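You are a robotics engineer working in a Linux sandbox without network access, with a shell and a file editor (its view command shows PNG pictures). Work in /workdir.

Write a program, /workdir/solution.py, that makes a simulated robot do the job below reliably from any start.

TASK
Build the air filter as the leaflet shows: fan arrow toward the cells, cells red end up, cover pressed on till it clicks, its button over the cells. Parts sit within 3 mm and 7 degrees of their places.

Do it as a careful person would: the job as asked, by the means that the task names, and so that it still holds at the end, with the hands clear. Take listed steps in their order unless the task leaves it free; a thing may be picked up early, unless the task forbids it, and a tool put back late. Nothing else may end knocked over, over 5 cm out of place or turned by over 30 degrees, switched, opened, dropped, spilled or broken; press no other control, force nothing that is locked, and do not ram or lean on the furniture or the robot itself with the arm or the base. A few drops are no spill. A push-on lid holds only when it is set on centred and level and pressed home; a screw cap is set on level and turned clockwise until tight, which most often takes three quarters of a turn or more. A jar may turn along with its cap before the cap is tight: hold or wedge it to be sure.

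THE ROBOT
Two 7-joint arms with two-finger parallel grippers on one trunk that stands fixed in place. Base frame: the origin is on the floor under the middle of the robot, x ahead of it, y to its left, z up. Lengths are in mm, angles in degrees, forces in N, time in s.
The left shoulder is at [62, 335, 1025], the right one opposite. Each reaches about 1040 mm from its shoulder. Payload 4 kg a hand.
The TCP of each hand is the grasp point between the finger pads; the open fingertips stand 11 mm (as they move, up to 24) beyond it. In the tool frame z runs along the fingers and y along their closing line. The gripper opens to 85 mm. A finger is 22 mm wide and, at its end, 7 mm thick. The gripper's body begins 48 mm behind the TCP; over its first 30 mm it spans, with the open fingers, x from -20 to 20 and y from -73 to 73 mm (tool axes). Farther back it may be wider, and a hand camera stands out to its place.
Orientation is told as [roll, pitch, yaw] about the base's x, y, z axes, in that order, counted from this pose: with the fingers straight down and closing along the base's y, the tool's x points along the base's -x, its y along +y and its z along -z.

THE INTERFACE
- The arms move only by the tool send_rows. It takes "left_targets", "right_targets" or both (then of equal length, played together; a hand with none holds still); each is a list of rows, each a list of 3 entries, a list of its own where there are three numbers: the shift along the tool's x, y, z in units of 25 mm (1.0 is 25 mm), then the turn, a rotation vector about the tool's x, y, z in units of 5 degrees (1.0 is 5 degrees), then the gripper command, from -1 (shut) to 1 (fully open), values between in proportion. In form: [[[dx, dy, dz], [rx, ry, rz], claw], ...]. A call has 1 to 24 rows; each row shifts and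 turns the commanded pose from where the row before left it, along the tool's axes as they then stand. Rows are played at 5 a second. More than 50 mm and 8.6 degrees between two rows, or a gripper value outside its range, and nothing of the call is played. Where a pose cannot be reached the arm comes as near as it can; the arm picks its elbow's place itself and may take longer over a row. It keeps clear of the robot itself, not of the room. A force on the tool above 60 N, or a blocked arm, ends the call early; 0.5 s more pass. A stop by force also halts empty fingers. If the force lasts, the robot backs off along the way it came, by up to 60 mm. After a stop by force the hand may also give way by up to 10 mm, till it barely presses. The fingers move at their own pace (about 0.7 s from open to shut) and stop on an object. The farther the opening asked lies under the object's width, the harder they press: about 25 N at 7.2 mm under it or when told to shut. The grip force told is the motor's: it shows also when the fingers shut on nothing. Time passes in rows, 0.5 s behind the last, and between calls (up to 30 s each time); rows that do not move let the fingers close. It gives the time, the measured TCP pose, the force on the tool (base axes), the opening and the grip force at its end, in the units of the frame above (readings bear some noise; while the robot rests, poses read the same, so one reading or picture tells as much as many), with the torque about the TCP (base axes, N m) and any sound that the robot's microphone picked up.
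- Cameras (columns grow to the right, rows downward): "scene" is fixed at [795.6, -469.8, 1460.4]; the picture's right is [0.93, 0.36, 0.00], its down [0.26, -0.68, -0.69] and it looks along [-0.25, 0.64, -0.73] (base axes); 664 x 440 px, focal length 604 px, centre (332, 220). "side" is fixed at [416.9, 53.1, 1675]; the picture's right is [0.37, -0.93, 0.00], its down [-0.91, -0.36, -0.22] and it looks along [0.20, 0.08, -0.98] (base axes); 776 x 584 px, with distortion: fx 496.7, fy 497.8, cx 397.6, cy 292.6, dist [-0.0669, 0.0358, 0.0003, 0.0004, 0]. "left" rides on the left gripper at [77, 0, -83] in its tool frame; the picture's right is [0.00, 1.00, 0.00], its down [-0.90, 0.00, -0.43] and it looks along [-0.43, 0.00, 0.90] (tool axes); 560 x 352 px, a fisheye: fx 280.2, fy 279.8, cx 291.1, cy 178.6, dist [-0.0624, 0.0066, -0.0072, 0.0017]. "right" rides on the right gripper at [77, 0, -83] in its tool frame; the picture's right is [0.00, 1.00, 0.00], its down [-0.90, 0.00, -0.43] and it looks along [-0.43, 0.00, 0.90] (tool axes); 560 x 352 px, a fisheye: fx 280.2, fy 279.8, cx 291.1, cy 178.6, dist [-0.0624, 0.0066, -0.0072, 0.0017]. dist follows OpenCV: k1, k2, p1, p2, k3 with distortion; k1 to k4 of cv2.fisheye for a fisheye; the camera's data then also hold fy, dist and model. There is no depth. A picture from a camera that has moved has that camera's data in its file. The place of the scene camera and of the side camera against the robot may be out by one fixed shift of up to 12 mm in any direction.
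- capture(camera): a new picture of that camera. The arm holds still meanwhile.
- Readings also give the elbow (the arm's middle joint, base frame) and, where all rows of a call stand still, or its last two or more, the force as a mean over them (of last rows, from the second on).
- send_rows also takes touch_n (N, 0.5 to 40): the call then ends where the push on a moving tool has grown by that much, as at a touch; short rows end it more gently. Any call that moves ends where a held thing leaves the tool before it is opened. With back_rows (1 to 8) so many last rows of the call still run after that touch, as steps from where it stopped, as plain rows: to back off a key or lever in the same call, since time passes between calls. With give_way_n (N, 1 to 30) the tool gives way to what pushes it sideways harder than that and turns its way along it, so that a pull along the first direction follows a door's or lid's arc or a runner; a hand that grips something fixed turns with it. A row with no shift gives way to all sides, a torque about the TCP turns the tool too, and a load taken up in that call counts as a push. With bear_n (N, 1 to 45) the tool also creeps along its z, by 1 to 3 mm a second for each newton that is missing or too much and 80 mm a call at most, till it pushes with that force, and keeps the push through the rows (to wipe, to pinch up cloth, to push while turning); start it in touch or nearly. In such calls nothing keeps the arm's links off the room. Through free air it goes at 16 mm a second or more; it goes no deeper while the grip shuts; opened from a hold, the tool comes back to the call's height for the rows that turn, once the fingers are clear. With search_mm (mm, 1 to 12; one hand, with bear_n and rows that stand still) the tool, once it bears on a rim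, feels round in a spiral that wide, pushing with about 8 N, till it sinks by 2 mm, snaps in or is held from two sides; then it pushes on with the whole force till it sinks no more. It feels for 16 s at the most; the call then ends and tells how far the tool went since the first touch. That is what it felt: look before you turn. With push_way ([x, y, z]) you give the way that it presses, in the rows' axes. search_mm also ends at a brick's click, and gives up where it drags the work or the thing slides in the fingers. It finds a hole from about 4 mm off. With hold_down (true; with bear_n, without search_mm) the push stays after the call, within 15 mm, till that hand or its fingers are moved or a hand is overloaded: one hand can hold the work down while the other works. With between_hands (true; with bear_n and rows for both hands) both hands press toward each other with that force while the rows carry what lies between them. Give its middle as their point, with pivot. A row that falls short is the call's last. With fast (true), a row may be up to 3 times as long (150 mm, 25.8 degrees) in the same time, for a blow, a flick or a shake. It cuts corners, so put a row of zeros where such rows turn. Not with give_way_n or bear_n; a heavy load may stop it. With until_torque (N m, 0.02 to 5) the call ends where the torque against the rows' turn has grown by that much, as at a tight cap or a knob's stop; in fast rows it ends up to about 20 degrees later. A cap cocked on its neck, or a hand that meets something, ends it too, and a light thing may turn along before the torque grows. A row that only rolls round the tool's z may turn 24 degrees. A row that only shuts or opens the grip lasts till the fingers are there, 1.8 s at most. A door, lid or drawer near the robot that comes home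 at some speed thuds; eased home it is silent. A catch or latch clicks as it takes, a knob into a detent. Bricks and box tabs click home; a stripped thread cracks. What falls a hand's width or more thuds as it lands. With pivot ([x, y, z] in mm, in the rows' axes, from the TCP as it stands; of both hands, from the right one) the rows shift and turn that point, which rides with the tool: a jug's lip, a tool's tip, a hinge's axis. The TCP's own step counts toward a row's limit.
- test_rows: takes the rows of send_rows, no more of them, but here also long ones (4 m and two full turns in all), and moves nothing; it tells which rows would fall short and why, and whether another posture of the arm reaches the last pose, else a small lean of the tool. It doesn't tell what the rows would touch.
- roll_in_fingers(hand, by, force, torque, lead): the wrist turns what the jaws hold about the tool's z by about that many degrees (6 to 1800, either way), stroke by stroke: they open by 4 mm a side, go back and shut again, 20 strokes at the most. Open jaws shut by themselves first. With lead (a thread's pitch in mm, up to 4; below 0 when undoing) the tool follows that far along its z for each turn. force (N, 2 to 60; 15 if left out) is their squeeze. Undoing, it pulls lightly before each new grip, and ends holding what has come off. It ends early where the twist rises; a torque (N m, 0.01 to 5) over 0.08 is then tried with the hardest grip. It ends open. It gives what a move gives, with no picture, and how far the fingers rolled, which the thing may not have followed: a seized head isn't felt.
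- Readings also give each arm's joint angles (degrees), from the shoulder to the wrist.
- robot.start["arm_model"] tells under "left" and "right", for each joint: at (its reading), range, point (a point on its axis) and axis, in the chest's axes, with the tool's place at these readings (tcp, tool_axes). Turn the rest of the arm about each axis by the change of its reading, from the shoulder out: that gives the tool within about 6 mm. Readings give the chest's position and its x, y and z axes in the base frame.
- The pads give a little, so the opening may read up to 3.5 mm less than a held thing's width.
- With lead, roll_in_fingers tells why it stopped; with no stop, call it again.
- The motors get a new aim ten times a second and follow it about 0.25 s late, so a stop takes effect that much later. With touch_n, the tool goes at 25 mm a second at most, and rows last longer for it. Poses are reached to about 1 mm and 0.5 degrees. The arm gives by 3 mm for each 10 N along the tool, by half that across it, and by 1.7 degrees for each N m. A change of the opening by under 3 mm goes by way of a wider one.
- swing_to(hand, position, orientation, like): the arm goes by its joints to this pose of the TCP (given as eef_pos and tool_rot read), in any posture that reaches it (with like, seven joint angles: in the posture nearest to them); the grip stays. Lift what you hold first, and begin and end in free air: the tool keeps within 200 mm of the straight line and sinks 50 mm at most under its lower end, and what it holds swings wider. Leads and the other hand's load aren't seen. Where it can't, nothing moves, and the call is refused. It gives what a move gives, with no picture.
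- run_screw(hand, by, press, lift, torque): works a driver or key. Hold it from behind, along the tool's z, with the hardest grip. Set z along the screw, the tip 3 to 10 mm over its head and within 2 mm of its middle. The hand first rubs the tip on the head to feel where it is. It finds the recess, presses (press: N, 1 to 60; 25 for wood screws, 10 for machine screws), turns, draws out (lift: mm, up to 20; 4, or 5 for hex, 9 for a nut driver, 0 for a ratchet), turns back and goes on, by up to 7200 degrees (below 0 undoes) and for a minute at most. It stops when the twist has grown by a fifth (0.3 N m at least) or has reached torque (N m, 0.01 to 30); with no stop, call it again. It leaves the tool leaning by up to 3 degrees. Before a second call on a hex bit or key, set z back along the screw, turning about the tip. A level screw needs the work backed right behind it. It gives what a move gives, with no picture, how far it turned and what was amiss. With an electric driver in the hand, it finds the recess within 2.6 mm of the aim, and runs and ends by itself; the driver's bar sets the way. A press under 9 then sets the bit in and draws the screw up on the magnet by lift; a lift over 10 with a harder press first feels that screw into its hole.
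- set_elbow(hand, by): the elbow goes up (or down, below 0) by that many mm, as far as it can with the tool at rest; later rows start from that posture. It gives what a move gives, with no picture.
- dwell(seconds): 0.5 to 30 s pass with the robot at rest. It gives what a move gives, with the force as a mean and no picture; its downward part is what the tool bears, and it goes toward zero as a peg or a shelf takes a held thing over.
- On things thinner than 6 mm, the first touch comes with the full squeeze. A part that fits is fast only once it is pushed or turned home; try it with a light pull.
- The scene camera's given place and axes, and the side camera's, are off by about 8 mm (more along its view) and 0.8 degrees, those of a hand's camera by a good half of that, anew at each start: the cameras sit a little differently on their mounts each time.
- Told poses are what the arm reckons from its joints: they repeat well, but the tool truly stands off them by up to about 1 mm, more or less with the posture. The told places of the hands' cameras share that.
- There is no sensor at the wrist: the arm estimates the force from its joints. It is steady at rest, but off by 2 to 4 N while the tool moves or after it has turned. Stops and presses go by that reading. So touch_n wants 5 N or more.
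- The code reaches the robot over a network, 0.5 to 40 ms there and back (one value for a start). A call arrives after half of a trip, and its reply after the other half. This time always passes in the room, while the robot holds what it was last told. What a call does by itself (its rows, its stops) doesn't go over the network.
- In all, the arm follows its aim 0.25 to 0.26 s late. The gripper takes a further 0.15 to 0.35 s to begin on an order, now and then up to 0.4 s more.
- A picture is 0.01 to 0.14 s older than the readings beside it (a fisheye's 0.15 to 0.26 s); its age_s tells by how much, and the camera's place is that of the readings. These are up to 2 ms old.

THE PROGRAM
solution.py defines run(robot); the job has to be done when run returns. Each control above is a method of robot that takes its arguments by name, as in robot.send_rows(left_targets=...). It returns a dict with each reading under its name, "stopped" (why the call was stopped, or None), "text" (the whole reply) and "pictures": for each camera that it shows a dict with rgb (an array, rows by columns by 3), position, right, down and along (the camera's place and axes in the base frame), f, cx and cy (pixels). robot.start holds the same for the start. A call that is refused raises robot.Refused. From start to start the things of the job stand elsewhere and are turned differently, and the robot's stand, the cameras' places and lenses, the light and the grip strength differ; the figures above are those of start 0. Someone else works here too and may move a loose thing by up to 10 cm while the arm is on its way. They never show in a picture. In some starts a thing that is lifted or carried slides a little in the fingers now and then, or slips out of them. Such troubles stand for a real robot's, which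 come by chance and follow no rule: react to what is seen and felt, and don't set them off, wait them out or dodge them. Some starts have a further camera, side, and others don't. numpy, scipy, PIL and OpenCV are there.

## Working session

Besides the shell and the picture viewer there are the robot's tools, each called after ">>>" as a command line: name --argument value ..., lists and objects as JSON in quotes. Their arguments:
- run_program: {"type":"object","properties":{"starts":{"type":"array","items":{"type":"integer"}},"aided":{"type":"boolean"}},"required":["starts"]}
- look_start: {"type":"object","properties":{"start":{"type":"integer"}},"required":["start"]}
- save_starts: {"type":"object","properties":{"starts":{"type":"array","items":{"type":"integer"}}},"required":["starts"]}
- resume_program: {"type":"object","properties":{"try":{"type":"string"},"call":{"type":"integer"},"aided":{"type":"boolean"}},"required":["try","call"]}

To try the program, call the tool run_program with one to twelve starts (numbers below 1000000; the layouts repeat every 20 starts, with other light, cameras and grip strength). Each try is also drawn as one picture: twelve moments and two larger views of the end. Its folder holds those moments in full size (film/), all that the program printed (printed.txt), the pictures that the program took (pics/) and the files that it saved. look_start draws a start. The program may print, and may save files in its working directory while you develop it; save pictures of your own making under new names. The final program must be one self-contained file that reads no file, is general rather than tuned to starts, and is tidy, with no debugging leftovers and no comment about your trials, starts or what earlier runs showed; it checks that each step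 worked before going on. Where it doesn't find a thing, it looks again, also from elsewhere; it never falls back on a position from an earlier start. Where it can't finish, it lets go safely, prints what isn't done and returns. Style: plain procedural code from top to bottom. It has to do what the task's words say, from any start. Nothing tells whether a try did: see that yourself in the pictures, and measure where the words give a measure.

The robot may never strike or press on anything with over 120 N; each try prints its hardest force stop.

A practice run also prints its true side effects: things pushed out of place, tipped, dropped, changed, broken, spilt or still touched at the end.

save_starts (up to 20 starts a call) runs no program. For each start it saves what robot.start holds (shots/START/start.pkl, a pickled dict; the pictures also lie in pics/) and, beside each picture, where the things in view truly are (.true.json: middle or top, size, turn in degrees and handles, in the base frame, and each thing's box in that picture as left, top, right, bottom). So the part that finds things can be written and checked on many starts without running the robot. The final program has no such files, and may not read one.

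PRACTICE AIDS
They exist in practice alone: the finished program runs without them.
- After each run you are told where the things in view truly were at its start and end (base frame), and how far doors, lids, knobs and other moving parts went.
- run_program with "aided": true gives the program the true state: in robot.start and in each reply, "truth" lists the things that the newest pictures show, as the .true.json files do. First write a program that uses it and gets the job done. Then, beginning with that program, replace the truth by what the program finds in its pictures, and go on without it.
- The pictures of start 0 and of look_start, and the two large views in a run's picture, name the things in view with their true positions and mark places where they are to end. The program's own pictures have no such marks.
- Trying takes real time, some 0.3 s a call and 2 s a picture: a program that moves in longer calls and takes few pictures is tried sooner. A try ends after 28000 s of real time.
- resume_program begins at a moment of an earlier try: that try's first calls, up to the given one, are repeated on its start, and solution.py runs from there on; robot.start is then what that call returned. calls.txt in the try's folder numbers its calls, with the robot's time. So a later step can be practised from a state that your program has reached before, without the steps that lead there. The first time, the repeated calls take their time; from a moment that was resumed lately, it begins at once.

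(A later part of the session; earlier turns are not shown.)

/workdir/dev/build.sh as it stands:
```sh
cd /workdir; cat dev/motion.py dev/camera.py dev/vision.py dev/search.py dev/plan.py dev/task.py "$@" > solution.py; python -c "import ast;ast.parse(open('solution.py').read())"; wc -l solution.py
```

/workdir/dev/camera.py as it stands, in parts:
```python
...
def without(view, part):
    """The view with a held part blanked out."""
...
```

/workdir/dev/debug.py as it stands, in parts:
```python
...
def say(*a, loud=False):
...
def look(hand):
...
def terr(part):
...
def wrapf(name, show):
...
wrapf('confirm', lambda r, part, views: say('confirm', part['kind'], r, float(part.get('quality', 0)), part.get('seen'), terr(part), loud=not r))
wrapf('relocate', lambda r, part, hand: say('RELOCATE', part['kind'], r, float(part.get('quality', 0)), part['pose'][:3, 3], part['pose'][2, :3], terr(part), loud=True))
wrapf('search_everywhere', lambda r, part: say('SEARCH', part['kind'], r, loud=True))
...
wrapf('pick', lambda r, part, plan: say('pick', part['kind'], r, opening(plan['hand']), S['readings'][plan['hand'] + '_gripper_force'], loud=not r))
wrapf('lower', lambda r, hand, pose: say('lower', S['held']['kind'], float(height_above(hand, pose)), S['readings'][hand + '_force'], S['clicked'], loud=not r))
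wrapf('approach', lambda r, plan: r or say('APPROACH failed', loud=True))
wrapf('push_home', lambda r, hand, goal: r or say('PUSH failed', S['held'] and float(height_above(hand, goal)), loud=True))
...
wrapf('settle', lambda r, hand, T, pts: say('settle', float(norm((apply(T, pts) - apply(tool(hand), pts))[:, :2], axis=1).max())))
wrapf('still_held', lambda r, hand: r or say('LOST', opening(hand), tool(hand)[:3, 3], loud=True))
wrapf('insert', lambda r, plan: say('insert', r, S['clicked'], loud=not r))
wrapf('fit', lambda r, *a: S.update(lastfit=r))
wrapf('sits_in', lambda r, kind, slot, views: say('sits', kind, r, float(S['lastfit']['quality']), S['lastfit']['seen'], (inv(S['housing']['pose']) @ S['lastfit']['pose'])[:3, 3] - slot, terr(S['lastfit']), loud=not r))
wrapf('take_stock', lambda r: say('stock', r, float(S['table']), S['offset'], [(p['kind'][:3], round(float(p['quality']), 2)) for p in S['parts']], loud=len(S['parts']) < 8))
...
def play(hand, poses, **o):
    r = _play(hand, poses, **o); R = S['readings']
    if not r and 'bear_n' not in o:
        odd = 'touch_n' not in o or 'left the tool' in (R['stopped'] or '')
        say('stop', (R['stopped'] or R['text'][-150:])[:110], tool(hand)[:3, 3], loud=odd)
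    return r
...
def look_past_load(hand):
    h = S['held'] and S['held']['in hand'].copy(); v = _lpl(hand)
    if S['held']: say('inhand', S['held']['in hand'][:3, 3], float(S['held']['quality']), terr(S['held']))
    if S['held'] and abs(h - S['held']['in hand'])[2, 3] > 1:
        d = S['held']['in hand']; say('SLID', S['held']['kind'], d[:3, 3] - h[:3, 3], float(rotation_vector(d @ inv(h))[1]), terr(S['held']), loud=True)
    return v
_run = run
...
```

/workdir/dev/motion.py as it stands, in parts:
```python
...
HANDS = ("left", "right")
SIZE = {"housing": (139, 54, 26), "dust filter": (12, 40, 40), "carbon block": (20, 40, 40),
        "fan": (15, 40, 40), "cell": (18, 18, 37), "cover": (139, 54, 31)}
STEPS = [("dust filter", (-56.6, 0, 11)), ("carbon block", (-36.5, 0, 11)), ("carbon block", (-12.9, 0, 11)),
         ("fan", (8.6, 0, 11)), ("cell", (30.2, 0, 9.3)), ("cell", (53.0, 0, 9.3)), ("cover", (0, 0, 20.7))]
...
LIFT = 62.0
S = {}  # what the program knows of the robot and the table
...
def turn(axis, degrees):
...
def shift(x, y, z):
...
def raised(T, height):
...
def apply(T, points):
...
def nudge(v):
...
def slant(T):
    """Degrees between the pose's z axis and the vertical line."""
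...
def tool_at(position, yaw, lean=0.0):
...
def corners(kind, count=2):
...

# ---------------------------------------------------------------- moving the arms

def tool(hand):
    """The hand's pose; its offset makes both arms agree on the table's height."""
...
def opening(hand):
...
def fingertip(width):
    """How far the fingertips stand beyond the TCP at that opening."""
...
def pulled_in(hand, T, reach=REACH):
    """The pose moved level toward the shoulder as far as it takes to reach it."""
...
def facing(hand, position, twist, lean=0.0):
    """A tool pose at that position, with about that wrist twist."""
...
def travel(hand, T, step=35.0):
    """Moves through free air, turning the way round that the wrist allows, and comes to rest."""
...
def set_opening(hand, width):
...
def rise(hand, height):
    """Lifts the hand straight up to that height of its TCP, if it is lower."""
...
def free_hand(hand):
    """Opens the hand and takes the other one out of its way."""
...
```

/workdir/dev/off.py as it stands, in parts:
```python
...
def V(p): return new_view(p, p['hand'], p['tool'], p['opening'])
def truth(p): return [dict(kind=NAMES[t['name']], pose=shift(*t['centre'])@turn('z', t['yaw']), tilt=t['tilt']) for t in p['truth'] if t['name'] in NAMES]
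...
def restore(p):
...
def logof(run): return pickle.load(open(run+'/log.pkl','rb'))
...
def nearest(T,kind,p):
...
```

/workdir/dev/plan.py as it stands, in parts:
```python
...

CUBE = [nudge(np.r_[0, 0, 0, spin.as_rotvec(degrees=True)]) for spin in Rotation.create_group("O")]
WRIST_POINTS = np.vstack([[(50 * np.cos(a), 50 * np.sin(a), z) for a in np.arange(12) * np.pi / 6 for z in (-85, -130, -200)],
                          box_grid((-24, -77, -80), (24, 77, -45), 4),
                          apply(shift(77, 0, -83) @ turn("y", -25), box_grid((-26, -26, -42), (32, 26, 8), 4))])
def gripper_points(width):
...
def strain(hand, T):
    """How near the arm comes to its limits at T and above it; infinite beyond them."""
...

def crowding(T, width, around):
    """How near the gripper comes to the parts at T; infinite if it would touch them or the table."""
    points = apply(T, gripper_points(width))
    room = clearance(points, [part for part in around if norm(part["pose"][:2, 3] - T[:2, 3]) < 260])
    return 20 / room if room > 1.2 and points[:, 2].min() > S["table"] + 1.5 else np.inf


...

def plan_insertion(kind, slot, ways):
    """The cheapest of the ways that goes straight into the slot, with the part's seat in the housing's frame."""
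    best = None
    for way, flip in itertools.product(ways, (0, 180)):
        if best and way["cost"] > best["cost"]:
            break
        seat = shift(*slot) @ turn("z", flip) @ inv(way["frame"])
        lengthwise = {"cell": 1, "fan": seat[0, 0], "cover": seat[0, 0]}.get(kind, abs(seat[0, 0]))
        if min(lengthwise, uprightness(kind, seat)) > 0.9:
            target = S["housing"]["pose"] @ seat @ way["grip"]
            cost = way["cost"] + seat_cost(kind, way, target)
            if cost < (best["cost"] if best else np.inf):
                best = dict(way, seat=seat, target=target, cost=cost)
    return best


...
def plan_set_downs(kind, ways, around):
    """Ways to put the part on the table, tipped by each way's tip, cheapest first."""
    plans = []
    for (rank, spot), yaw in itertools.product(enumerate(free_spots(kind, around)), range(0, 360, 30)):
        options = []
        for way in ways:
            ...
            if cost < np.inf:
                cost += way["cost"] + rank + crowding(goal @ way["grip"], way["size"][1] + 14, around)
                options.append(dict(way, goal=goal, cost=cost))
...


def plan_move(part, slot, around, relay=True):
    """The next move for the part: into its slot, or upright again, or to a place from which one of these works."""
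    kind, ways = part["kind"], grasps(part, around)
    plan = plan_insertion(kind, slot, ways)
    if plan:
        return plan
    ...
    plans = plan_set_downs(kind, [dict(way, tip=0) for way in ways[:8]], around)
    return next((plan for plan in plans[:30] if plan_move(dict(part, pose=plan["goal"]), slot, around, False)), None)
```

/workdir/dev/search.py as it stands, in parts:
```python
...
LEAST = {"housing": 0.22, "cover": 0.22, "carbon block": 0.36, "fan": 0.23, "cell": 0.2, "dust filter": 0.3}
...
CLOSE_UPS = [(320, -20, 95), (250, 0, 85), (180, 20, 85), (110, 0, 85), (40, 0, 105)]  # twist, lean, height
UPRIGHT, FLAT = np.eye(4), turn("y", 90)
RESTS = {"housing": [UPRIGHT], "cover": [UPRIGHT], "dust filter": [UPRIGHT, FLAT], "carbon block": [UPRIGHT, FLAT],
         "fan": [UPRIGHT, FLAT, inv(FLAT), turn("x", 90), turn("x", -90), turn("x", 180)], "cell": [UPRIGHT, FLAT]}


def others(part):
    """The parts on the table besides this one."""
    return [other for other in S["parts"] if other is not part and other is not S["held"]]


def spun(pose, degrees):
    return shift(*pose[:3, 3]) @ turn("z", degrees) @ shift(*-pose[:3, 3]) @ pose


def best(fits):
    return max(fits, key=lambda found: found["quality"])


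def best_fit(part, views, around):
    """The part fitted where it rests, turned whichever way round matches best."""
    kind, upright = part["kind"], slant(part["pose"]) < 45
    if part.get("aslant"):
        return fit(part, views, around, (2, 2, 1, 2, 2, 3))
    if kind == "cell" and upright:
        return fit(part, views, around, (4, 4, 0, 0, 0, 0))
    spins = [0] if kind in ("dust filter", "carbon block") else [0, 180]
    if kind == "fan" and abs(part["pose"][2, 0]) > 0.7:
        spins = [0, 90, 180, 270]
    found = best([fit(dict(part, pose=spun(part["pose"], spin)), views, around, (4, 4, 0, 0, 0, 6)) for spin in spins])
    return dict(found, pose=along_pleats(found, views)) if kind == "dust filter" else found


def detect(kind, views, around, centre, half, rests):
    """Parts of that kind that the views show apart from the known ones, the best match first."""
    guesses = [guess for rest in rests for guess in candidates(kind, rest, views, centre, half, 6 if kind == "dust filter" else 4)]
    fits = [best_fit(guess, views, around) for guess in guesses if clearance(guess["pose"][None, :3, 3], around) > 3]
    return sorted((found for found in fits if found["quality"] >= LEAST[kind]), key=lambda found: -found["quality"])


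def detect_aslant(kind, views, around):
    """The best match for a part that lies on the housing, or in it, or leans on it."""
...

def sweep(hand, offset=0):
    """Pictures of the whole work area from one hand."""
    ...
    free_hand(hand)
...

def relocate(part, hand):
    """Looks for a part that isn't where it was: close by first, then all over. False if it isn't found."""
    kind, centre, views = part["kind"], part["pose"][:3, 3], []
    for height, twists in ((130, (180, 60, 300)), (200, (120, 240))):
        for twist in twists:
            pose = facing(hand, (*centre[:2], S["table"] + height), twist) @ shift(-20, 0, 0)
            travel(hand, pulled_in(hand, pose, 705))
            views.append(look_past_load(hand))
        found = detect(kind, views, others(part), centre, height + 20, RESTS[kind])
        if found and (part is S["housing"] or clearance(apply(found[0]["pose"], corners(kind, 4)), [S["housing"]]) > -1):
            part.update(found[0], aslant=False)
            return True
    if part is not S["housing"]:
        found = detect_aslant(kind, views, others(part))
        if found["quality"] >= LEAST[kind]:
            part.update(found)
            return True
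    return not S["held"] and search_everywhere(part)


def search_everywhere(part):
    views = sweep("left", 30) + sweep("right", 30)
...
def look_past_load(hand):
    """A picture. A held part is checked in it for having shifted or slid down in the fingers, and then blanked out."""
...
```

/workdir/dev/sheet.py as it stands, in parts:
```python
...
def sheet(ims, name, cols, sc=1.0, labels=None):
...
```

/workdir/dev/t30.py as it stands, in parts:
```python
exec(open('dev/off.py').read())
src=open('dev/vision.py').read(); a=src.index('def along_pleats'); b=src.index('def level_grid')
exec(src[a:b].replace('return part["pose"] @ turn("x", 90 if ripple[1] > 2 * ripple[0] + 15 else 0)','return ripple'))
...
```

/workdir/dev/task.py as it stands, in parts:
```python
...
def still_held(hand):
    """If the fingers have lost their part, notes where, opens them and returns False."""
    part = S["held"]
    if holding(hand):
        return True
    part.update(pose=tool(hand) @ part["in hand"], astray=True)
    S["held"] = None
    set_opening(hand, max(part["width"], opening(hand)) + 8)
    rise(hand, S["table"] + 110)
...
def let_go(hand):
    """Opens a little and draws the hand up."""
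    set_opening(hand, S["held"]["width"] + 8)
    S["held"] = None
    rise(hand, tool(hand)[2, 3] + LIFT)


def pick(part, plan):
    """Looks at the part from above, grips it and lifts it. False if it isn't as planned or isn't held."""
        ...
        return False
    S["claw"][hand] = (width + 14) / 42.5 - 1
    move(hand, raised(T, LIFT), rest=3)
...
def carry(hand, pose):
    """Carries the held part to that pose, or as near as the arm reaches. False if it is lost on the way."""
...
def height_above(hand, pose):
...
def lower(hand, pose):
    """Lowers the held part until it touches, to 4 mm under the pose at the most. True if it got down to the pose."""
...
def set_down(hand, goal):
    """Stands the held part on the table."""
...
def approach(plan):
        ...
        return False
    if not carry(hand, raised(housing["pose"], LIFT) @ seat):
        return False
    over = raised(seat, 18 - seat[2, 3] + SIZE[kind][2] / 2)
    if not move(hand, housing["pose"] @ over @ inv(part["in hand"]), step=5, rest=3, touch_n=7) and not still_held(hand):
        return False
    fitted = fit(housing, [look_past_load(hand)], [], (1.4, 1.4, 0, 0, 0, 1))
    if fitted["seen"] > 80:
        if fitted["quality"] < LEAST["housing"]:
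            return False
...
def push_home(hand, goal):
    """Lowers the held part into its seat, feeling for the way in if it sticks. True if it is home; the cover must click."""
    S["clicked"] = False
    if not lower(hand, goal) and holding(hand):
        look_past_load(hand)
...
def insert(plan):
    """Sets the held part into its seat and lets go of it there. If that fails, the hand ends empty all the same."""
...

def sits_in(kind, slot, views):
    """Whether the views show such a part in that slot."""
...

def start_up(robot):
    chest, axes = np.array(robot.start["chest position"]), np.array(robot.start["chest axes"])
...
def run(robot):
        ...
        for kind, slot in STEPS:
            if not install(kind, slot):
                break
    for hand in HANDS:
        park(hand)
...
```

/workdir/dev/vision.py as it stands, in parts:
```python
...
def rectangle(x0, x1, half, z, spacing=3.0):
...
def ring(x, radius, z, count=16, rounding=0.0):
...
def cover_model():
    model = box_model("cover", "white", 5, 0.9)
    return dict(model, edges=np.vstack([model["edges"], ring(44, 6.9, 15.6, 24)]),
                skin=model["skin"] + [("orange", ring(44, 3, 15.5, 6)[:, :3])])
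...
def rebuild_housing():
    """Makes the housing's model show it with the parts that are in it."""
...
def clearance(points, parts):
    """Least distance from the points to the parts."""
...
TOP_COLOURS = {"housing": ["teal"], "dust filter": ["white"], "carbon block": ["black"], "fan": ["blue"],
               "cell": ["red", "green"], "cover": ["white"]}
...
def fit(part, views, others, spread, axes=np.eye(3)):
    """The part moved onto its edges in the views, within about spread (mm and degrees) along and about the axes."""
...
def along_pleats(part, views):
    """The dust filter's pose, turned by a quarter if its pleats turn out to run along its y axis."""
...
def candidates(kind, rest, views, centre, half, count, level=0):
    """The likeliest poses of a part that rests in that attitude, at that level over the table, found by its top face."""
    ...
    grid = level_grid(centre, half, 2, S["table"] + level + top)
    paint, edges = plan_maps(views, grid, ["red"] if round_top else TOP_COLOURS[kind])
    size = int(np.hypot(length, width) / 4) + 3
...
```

```bash
cd /workdir; cat > dev/t31.py <<'E'
exec(open('dev/off.py').read())
L=logof(sys.argv[1]); t0,t1=float(sys.argv[2]),float(sys.argv[3]); ims=[];lab=[]
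for i,p in enumerate(L):
    if t0<=p['t']<=t1 and (len(sys.argv)<5 or not any(k in p['tag'] for k in sys.argv[4:])):
        ims.append(p['rgb']); lab.append('%d %.0f %s'%(i,p['t'],p['tag'][:18]))
print(len(ims)); sheet(ims[:16],'v/a.png',4,0.8,lab)
E
python dev/t31.py runs/012_start7 250 395; awk '$1>=240 && $1<=392' runs/012_start7/notes.txt | grep -v PIC | cut -c1-140
```

```text
15
242 confirm fan True 0.66 121 err [-0.1  0.2 -0.4] tilt 0
251 settle 0.23
255 pick fan True 40.0 28.2
262 DROP fan
263 LOST 52.8 [533.9 -92.4 840.3]
263 insert False False
297 ASLANT fan 0.58 [ 5.  1. 25.] tilt 21 err [ 0.2  0.3 -1.2] tilt 23
297 RELOCATE fan True 0.58 [539.17 -85.73 767.81] [-0.36 -0.01  0.93] err [ 0.2  0.3 -1.2] tilt 23
297 plan fan ('left', False, 29, 15)
315 confirm fan True 0.51 80 err [-0.5  0.9 -0.9] tilt 23
325 settle 0.41
330 pick fan True 40.3 30.2
337 inhand [-7.58  0.07 31.25] 0.18 err [-0.3  0.2 -3.4] tilt 3
337 SLID fan [-0.04  0.08  2.58] -0.0 err [-0.3  0.2 -3.4] tilt 3
337 confirm housing True 0.44 329 err [-0.8 -0.1 -0.4] tilt 0
342 inhand [-7.58 -0.13 31.25] 0.16 err [ 0.1  0.7 -3.8] tilt 3
343 settle 0.21
345 stop stopped in row 6 (left hand): the force on the tool changed by as much as was asked; the commanded pose now li [534.5 -91.8 809.2]
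345 lower fan 23.7 [-0.8, 1.0, -0.3] False
345 inhand [-7.58 -0.15 31.25] 0.15 err [ 0.5  1.  -3.7] tilt 3
356 press 8 False ["left joints allow a turn about the tool's z of: [130.0, -280.0]", 'the left tool went since the first touch: [-3.2, -3.7
356 PUSH failed 17.98
360 inhand [-7.58 -0.17 31.25] 0.24 err [-0.3  0.8 -3.6] tilt 3
360 confirm housing True 0.36 346 err [ 1.5  4.1 -0.4] tilt 0
365 inhand [-7.58 -0.24 31.25] 0.19 err [ 0.4  0.7 -3.6] tilt 3
366 settle 0.37
368 stop stopped in row 8 (left hand): the force on the tool changed by as much as was asked; the commanded pose now li [532.6 -94.9 803.5]
368 lower fan 17.99 [0.5, -0.3, 1.5] False
368 inhand [-7.58 -0.39 31.25] 0.2 err [ 0.8  0.7 -3.4] tilt 3
385 press 8 False ["left joints allow a turn about the tool's z of: [120.0, -280.0]", 'the left tool went since the first touch: [2.3, -1.9,
388 insert True False
388 sits fan False 0.16 96 [-0.61  0.5   0.05] err [-0.1  4.8 -0.3] tilt 0
```

View /workdir/v/a.png

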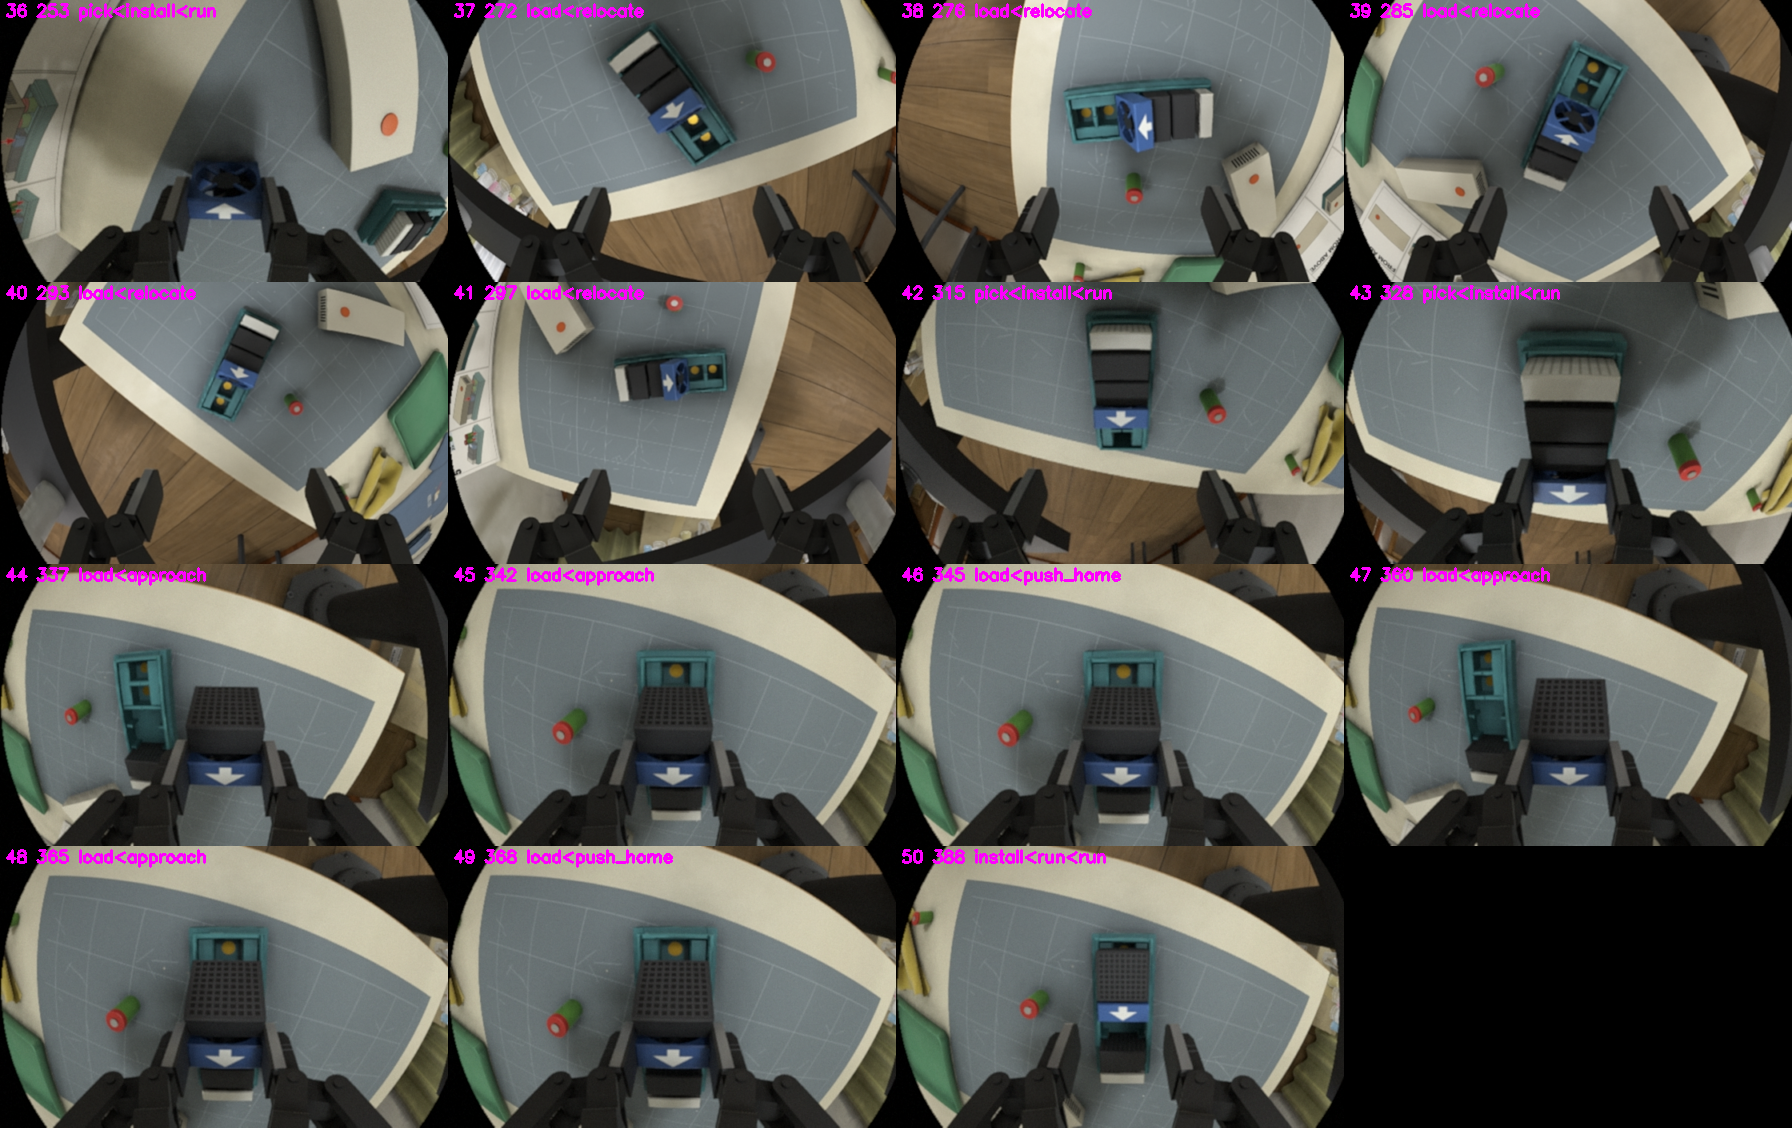

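```bash
cd /workdir; python - <<'E'
s=open('dev/search.py').read()
a=s.index('UPRIGHT, FLAT ='); b=s.index('def sweep(')
s=s[:a]+'''UPRIGHT, FLAT = np.eye(4), turn("y", 90)
QUARTERS = [turn("x", degrees) for degrees in (0, 90, 180, 270)]
RESTS = {"housing": [UPRIGHT], "cover": QUARTERS, "dust filter": [UPRIGHT, FLAT], "carbon block": [UPRIGHT, FLAT],
         "fan": [rest @ quarter for quarter in QUARTERS for rest in (UPRIGHT, FLAT)], "cell": [UPRIGHT, FLAT, QUARTERS[2]]}
CUBE = [nudge(np.r_[0, 0, 0, spin.as_rotvec(degrees=True)]) for spin in Rotation.create_group("O")]


def others(part):
    """The parts on the table besides this one."""
    return [other for other in S["parts"] if other is not part and other is not S["held"]]


def ranked(fits):
    return sorted(fits, key=lambda found: -found["quality"])


def apart(part, around):
    """Whether the part keeps out of the others; the cover is hollow and may be over them."""
    core = corners(part["kind"], 3) * (1 if part["kind"] == "cover" else 0.6)
    return clearance(apply(part["pose"], core), around) > (-3 if part["kind"] == "cover" else 0)


def best_fit(part, views, around):
    """The part fitted where it rests, whichever way round matches best."""
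    kind = part["kind"]
    if part.get("aslant"):
        return fit(part, views, around, (2, 2, 1, 2, 2, 3))
    if kind == "cell" and slant(part["pose"]) < 45:
        return fit(part, views, around, (4, 4, 0, 0, 0, 0))
    flips = [UPRIGHT] if kind in ("dust filter", "carbon block") else [UPRIGHT, turn("x" if kind == "cell" else "z", 180)]
    found = ranked(fit(dict(part, pose=part["pose"] @ flip), views, around, (4, 4, 0, 0, 0, 6)) for flip in flips)[0]
    return dict(found, pose=along_pleats(found, views)) if kind == "dust filter" else found


def detect(kind, views, around, centre, half, rests):
    """Parts of that kind that the views show on the table apart from the known ones, the best match first."""
    guesses = [guess for rest in rests for guess in candidates(kind, rest, views, centre, half, 6 if kind == "dust filter" else 4)]
    fits = [best_fit(guess, views, around) for guess in guesses if clearance(guess["pose"][None, :3, 3], around) > 3]
    return ranked(dict(found, aslant=False) for found in fits if found["quality"] >= LEAST[kind] and apart(found, around))


def detect_aslant(kind, views, around, centre):
    """Like detect, for a part that lies in or on something or leans on it. The best guesses are bred on in rounds."""
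    random = np.random.default_rng(0)
    twins = [cube for cube in CUBE if np.allclose(np.abs(cube[:3, :3]) @ SIZE[kind], SIZE[kind])]
    pool = [guess for rest in RESTS[kind][:2] for level in range(4, 46, 8) for guess in candidates(kind, rest, views, centre, 110, 3, level)]
    for keep, turns in ((len(pool), [UPRIGHT]), (3, twins), (8, 25), (4, 12), (1, twins)):
        if np.isscalar(turns):
            turns = [nudge(np.r_[0, 0, 0, random.normal(0, turns, 3)]) for _ in range(6)]
        fits = [fit(dict(part, pose=part["pose"] @ T), views, around, (5, 5, 7, 14, 14, 10)) for part in pool[:keep] for T in turns]
        pool = ranked(found for found in fits + pool if "quality" in found and apart(found, around))
    return [dict(found, aslant=True) for found in pool[:1] if found["quality"] >= LEAST[kind]]


def confirm(part, views):
    """Refits the part at or near the place where it is thought to be; False if the views don't show it there."""
    kind = part["kind"]
    found = best_fit(part, views, others(part))
    if found["quality"] < 2 * LEAST[kind] and not part.get("aslant"):
        rivals = detect(kind, views, others(part), part["pose"][:3, 3], 110, RESTS[kind])
        found = rivals[0] if rivals and rivals[0]["quality"] > 1.1 * found["quality"] else found
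    if found["quality"] >= LEAST[kind]:
        part.update(found)
    return found["quality"] >= LEAST[kind]


'''+s[b:]
a=s.index('def relocate('); b=s.index('def search_everywhere(')
s=s[:a]+'''def relocate(part, hand):
    """Looks for a part that isn't where it was: close by first, then all over. False if it isn't found."""
    kind, centre, views = part["kind"], part["pose"][:3, 3], []
    for height, twists in ((130, (180, 60, 300)), (200, (120, 240))):
        for twist in twists:
            pose = facing(hand, (*centre[:2], max(S["table"] + height, top_of(part) + 50)), twist) @ shift(-20, 0, 0)
            travel(hand, pulled_in(hand, pose, 705))
            views.append(look_past_load(hand))
        found = detect(kind, views, others(part), centre, height + 20, RESTS[kind])
        if found and found[0]["quality"] > 1.7 * LEAST[kind]:
            break
    else:
        rivals = [] if part is S["housing"] else detect_aslant(kind, views, others(part), centre)
        found = rivals if rivals and (not found or rivals[0]["quality"] > 1.15 * found[0]["quality"]) else found
    if found:
        part.update(found[0])
    return bool(found) or not S["held"] and search_everywhere(part)


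'''+s[b:]
open('dev/search.py','w').write(s)

s=open('dev/motion.py').read()
s=s.replace('''

# ---------------------------------------------------------------- moving the arms''','''

def top_of(part):
    return apply(part["pose"], corners(part["kind"]))[:, 2].max()


# ---------------------------------------------------------------- moving the arms''')
open('dev/motion.py','w').write(s)

s=open('dev/vision.py').read()
s=s.replace('''[model["edges"], ring(44, 6.9, 15.6, 24)]''','''[model["edges"], ring(44, 6.9, 15.6, 24), rectangle(-66.3, 66.3, 23.8, -15.5, 5)]''')
s=s.replace('''["red"] if round_top else TOP_COLOURS[kind])''','''["red"] if round_top and rest[2, 2] > 0 else TOP_COLOURS[kind])''')
open('dev/vision.py','w').write(s)

s=open('dev/plan.py').read()
s=s.replace('''CUBE = [nudge(np.r_[0, 0, 0, spin.as_rotvec(degrees=True)]) for spin in Rotation.create_group("O")]
''','')
a=s.index('def crowding('); b=s.index('def plan_insertion(')
s=s[:a]+'''def crowding(T, width, gap, around):
    """How near the gripper comes to the parts at T, shut on that width or open by gap; infinite if it would touch."""
    points = apply(T, np.vstack([gripper_points(width), gripper_points(width + gap)]))
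    room = clearance(points, [part for part in around if norm(part["pose"][:2, 3] - T[:2, 3]) < 260])
    return 20 / room if room > 1.2 and points[:, 2].min() > S["table"] + 1.5 else np.inf


def uprightness(kind, pose):
    """1 for a part that stands upright, less by 1 for each quarter turn that it takes to stand it up."""
    if kind in ("dust filter", "carbon block"):
        return abs(pose[2, 2])
    return pose[2, 2] - abs(pose[2, 1]) * (kind == "cover")


def grasps(part, around):
    """The ways to grip the part from above, cheapest first. A way's frame has the fingers closing along its y."""
    kind, pose, ways = part["kind"], part["pose"], []
    upright = uprightness(kind, pose) > 0.7
    upmost = max((pose @ cube)[2, 2] for cube in CUBE) - 1e-6
    for spin, cube in itertools.product(range(0, 90, 18) if kind == "cell" and slant(pose) < 45 else [0], CUBE):
        size = np.abs(cube[:3, :3].T) @ SIZE[kind]
        if (pose @ cube)[2, 2] < upmost or size[1] > 60:
            continue
        frame = turn("z", spin) @ cube
        full = {"cell": 12.5, "cover": 20}.get(kind, 14.5) if upright else min(size[2] - 2.5, 20)
        holds = [(full, 14), (full, 8), (0.7 * full, 8), (6, 8)] if part.get("aslant") else [(full, 14), (full, 8)]
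        for lean, along in itertools.product(range(-36, 37, 6) if upright else range(-60, 61, 10), (0, -3, 3, -6, 6)):
            for rank, (depth, gap) in enumerate(holds):
                height = size[2] / 2 - depth + 11 * abs(np.sin(np.radians(lean)))
                grip = frame @ tool_at((along, 0, height), 0, lean) @ shift(0, 0, -fingertip(size[1]))
                costs = {hand: strain(hand, pose @ grip) + abs(along) + 25 * rank for hand in HANDS}
                if min(costs.values()) == np.inf or clearance(apply(pose @ grip, WRIST_POINTS), [part]) < 3:
                    break
                crowded = 2 * crowding(pose @ grip, size[1], gap, around)
                if crowded < np.inf:
                    ways += [dict(hand=hand, frame=frame, grip=grip, size=size, gap=gap, cost=cost + crowded) for hand, cost in costs.items()]
                    break
    return sorted((way for way in ways if way["cost"] < np.inf), key=lambda way: way["cost"])


def seat_cost(kind, way, T):
    """The cost of working at the housing with the tool at T."""
    cost = strain(way["hand"], T)
    return cost + crowding(T, way["size"][1], 8, [S["housing"]]) if cost < np.inf and kind != "cover" else cost


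def alignment(kind, seat):
    """1 for a part that is turned as it has to be in the housing, less for one that isn't."""
    lengthwise = {"cell": 1, "fan": seat[0, 0], "cover": seat[0, 0]}.get(kind, abs(seat[0, 0]))
    return min(lengthwise, uprightness(kind, seat))


'''+s[b:]
s=s.replace('''        lengthwise = {"cell": 1, "fan": seat[0, 0], "cover": seat[0, 0]}.get(kind, abs(seat[0, 0]))
        if min(lengthwise, uprightness(kind, seat)) > 0.9:
''','''        if alignment(kind, seat) > 0.9:
''')
s=s.replace('''crowding(goal @ way["grip"], way["size"][1] + 14, around)''','''crowding(goal @ way["grip"], way["size"][1], 14, around)''')
s=s.replace('''    plan = plan_insertion(kind, slot, ways)
''','''    plan = not part.get("aslant") and plan_insertion(kind, slot, ways)
''')
s=s.replace('''plan_move(dict(part, pose=plan["goal"]), slot, around, False)''','''plan_move(dict(kind=kind, pose=plan["goal"]), slot, around, False)''')
open('dev/plan.py','w').write(s)

s=open('dev/task.py').read()
s=s.replace('''    set_opening(hand, S["held"]["width"] + 8)
    S["held"] = None
    rise(hand, tool(hand)[2, 3] + LIFT)
''','''    part, S["held"] = S["held"], None
    set_opening(hand, part["width"] + 8)
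    rise(hand, max(tool(hand)[2, 3], top_of(part)) + LIFT)
''')
s=s.replace('''    part.update(pose=tool(hand) @ part["in hand"], astray=True)
''','''    part.update(pose=shift(*(tool(hand) @ part["in hand"])[:2, 3], S["table"] + 20), astray=True)
''')
s=s.replace('''S["claw"][hand] = (width + 14) / 42.5 - 1''','''S["claw"][hand] = (width + plan["gap"]) / 42.5 - 1''')
s=s.replace('''    part = S["held"]
    if not carry(hand, raised(goal, LIFT)):
        return
''','''    part = S["held"]
    height = max(LIFT, tool(hand)[2, 3] - (goal @ inv(part["in hand"]))[2, 3])
    rise(hand, (goal @ inv(part["in hand"]))[2, 3] + height)
    if not (still_held(hand) and carry(hand, raised(goal, height))):
        return
''')
s=s.replace('''    if fitted["seen"] > 80:
''','''    if height_above(hand, housing["pose"] @ over) > 3:
        return False
    if fitted["seen"] > 80:
''')
s=s.replace('''    S["clicked"] = False
    if not lower(hand, goal)''','''    if not lower(hand, goal)''')
s=s.replace('''    if not carry(hand, raised(housing["pose"], LIFT) @ seat):
        return False
''','''    if not carry(hand, raised(housing["pose"], LIFT) @ seat):
        return False
    S["clicked"] = False
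''')
a=s.index('def sits_in('); b=s.index('def start_up(')
s=s[:a]+'''def sits_in(part, slot, hand):
    """Whether the hand's camera shows the part in that slot."""
    kind, housing, view = part["kind"], S["housing"], look(hand)
    if kind != "cover":
        housing.update(fit(housing, [without(view, part)], [], (1.4, 1.4, 0, 0, 0, 1)))
    place = housing["pose"] @ shift(*slot)
    found = fit(dict(kind=kind, pose=place), [view], [housing], (1.4, 1.4, 1, 0, 0, 0 if kind == "cell" else 1))
    return found["quality"] >= (0.14 if kind == "cell" else 0.24) and norm(found["pose"][:3, 3] - place[:3, 3]) < 2.8


def lies_home(part, slot):
    """Whether the part, as it was last seen, is in that slot."""
    seat = inv(S["housing"]["pose"]) @ part["pose"]
    return norm(seat[:3, 3] - slot) < 2.2 and alignment(part["kind"], seat) > 0.99 and (part["kind"] != "cover" or S["clicked"])


def install(kind, slot):
    """Does one step of the leaflet. Returns the part that is then in the slot, or None if it can't be done."""
    for _ in range(18):
        loose = [part for part in S["parts"] if part["kind"] == kind]
        astray = [part for part in [S["housing"]] + loose if part.get("astray")]
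        if not loose:
            part = dict(kind=kind)
            if not search_everywhere(part):
                return None
            S["parts"].append(part)
        elif astray:
            part = astray[0]
            hand = min(HANDS, key=lambda hand: norm(part["pose"][:3, 3] - S["shoulder"][hand]))
            free_hand(hand)
            part["astray"] = False
            if not relocate(part, hand):
                if part is S["housing"]:
                    return None
                S["parts"] = others(part)
            elif lies_home(part, slot):
                return part
        else:
            plans = [(plan, part) for part in loose for plan in [plan_move(part, slot, others(part))] if plan]
            if not plans:
                return None
            plan, part = min(plans, key=lambda pair: (not pair[1].get("aslant"), "goal" in pair[0], pair[0]["cost"]))
            if not pick(part, plan):
                continue
            if "goal" in plan:
                set_down(plan["hand"], plan["goal"])
            elif insert(plan):
                if sits_in(part, slot, plan["hand"]):
                    return part
                part["astray"] = True
    return None


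'''+s[b:]
s=s.replace('''            if not install(kind, slot):
                break
''','''            part = install(kind, slot)
            if not part:
                break
            S["parts"] = others(part)
            S["placed"].append((kind, slot))
            rebuild_housing()
''')
open('dev/task.py','w').write(s)

s=open('dev/debug.py').read()
s=s.replace("wrapf('sits_in', lambda r, kind, slot, views: say('sits', kind,","wrapf('sits_in', lambda r, part, slot, hand: say('sits', part['kind'],")
s=s.replace("part['pose'][2, :3], terr(part), loud=True))","part['pose'][2, :3].round(1), 'ASLANT' * bool(part.get('aslant')), terr(part), loud=True))")
s=s.replace("wrapf('still_held', lambda r, hand: r or say('LOST', opening(hand), tool(hand)[:3, 3], loud=True))","wrapf('still_held', lambda r, hand: r or say('LOST', (inv(S['housing']['pose']) @ tool(hand))[:2, 3].round(), loud=True))")
s=s.replace("odd = 'touch_n' not in o or 'left the tool' in (R['stopped'] or '')","odd = 'touch_n' not in o and 'left the tool' not in (R['stopped'] or '')")
s=s.replace("wrapf('insert', lambda r, plan: say('insert', r, S['clicked'], loud=not r))","wrapf('insert', lambda r, plan: say('insert', r, S['clicked']))\nwrapf('put_aside', lambda r, plan: say('PUT ASIDE', loud=True))")
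s=s.replace("wrapf('approach', lambda r, plan: r or say('APPROACH failed', loud=True))","wrapf('approach', lambda r, plan: r or say('APPROACH failed', loud=bool(S['held'])))")
s=s.replace("terr(S['held']), loud=True)\n    return v","terr(S['held']))\n    return v")
s=s.replace("S['readings'][hand + '_force'], S['clicked'], loud=not r))","S['readings'][hand + '_force'], S['clicked']))")
open('dev/debug.py','w').write(s)
s=open('dev/drop.py').read()
import re
s=re.sub(r"wrapf\('detect_aslant'.*\n","",s)
open('dev/drop.py','w').write(s)
E
cat > dev/t32.py <<'E'
exec(open('dev/off.py').read())
# replay the relocate calls of some runs offline
def replay(run):
    L=logof(run); i=0
    while i<len(L):
        if 'relocate' in L[i]['tag'] and 'sweep' not in L[i]['tag']:
            j=i
            while j<len(L) and 'relocate' in L[j]['tag'] and 'sweep' not in L[j]['tag'] and j<i+5: j+=1
            restore(L[i]); views=[V(p) for p in L[i:j]]
            if not S['held']:
                kind=STEPS[len(S['placed'])][0]; c=np.mean([v['tool'][:3,3] for v in views],0)
                part=min([q for q in S['parts'] if q['kind']==kind],key=lambda q:norm(q['pose'][:2,3]-c[:2])); t0=time.time()
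                S['housing']=S['parts'][0]
                a=detect(kind,views,others(part),part['pose'][:3,3],220 if len(views)>3 else 150,RESTS[kind]); t1=time.time()
                b=detect_aslant(kind,views,others(part),part['pose'][:3,3]) if len(views)>3 else []
                def sh(f):
                    if not f: return '-'
                    f=f[0]; t=nearest(truth(L[j-1]),kind,f['pose'][:3,3])
                    return 'q%.2f e%.1f tilt %.0f/%s'%(f['quality'],norm(t['pose'][:3,3]-f['pose'][:3,3]),np.degrees(np.arccos(np.clip(f['pose'][2,2],-1,1))),t['tilt'])
                pl=''
                if a or b:
                    f=max(a[:1]+b,key=lambda f:f['quality']*(1 if f['aslant'] else 1.15)); part.update(f); t2=time.time(); r=plan_move(part,STEPS[len(S['placed'])][1],others(part))
                    pl='plan %s %.0fs'%(r and (r['hand'],r.get('tip'),round(r['cost']),r['gap']),time.time()-t2)
                print(run[9:],L[i]['t'],kind,len(views),'| table',sh(a),'%.0fs'%(t1-t0),'| aslant',sh(b),'%.0fs'%(time.time()-t1),pl,flush=True)
            i=j
        else: i+=1
for r in sys.argv[1:]: replay(r)
E
python dev/t32.py runs/012_start{2,5,7} > v/o1.txt 2>&1 & python dev/t32.py runs/012_start{8,11,1}; wait; cat v/o1.txt
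```

```text
start8 263.6 fan 3 | table q0.74 e0.9 tilt 0/0 5s | aslant - 0s plan ('left', None, 10, 14) 0s
start8 345.0 cell 5 | table - 1s | aslant q0.76 e0.9 tilt 0/0 17s plan ('left', 0, 2, 14) 5s
start8 442.9 cell 5 | table - 1s | aslant q0.74 e0.7 tilt 0/0 19s plan ('left', 0, 2, 14) 6s
start8 541.1 cover 3 | table q0.75 e0.6 tilt 180/180 5s | aslant - 0s plan ('left', -90, 128, 14) 0s
start8 728.4 cover 3 | table q0.78 e0.6 tilt 180/180 4s | aslant - 1s plan ('left', -90, 137, 14) 1s
start11 358.8 cell 5 | table - 1s | aslant q0.70 e1.6 tilt 94/96 16s plan ('left', 90, 168, 14) 1s
start11 490.6 cover 5 | table q0.63 e1.8 tilt 180/180 6s | aslant q0.34 e16.8 tilt 89/180 20s plan ('left', -90, 128, 14) 1s
start1 209.7 carbon block 3 | table q0.78 e0.4 tilt 90/90 1s | aslant - 2s plan ('right', 90, 132, 14) 2s
start1 343.3 fan 5 | table - 2s | aslant q0.71 e1.1 tilt 1/0 19s plan ('left', 0, 2, 14) 1s
start1 441.6 cell 5 | table - 1s | aslant q0.50 e0.6 tilt 1/0 18s plan ('left', 0, 4, 14) 5s
start1 540.4 cell 5 | table - 0s | aslant q0.62 e1.0 tilt 1/0 18s plan ('left', 0, 2, 14) 5s
start1 628.6 cover 5 | table q0.74 e0.9 tilt 180/180 6s | aslant q0.75 e0.8 tilt 180/180 12s plan ('left', 90, 138, 14) 1s
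start2 310.8 cell 5 | table - 0s | aslant q0.64 e0.8 tilt 60/60 14s plan None 1s
start2 449.2 cell 3 | table q0.60 e1.4 tilt 0/0 1s | aslant - 3s plan ('left', None, 7, 14) 3s
start2 632.4 cell 5 | table - 0s | aslant q0.72 e0.1 tilt 81/81 15s plan ('left', -90, 137, 14) 2s
start2 680.6 cell 5 | table - 1s | aslant q0.40 e9.9 tilt 117/68 15s plan ('right', 0, 85, 14) 3s
start5 199.3 carbon block 5 | table - 0s | aslant q0.66 e0.7 tilt 101/82 20s plan ('left', 90, 117, 14) 2s
start5 298.6 carbon block 3 | table q0.80 e0.6 tilt 90/90 0s | aslant - 1s plan ('left', 90, 129, 14) 1s
start5 385.8 carbon block 5 | table - 1s | aslant q0.41 e20.1 tilt 89/64 15s plan None 1s
start5 548.0 carbon block 3 | table q0.69 e0.8 tilt 0/0 1s | aslant - 1s plan ('left', None, 8, 14) 1s
start5 704.7 carbon block 3 | table q0.70 e0.3 tilt 0/0 1s | aslant - 1s plan ('left', None, 8, 14) 1s
start7 271.5 fan 5 | table q0.35 e19.4 tilt 90/23 4s | aslant q0.66 e1.0 tilt 23/23 22s plan ('left', 0, 33, 14) 3s
start7 397.5 fan 5 | table q0.54 e4.4 tilt 0/0 5s | aslant q0.73 e1.3 tilt 0/0 18s plan ('left', 0, 13, 14) 2s
start7 577.9 fan 5 | table q0.62 e0.4 tilt 0/0 8s | aslant q0.66 e0.8 tilt 2/0 16s plan ('left', None, 9, 14) 0s
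```

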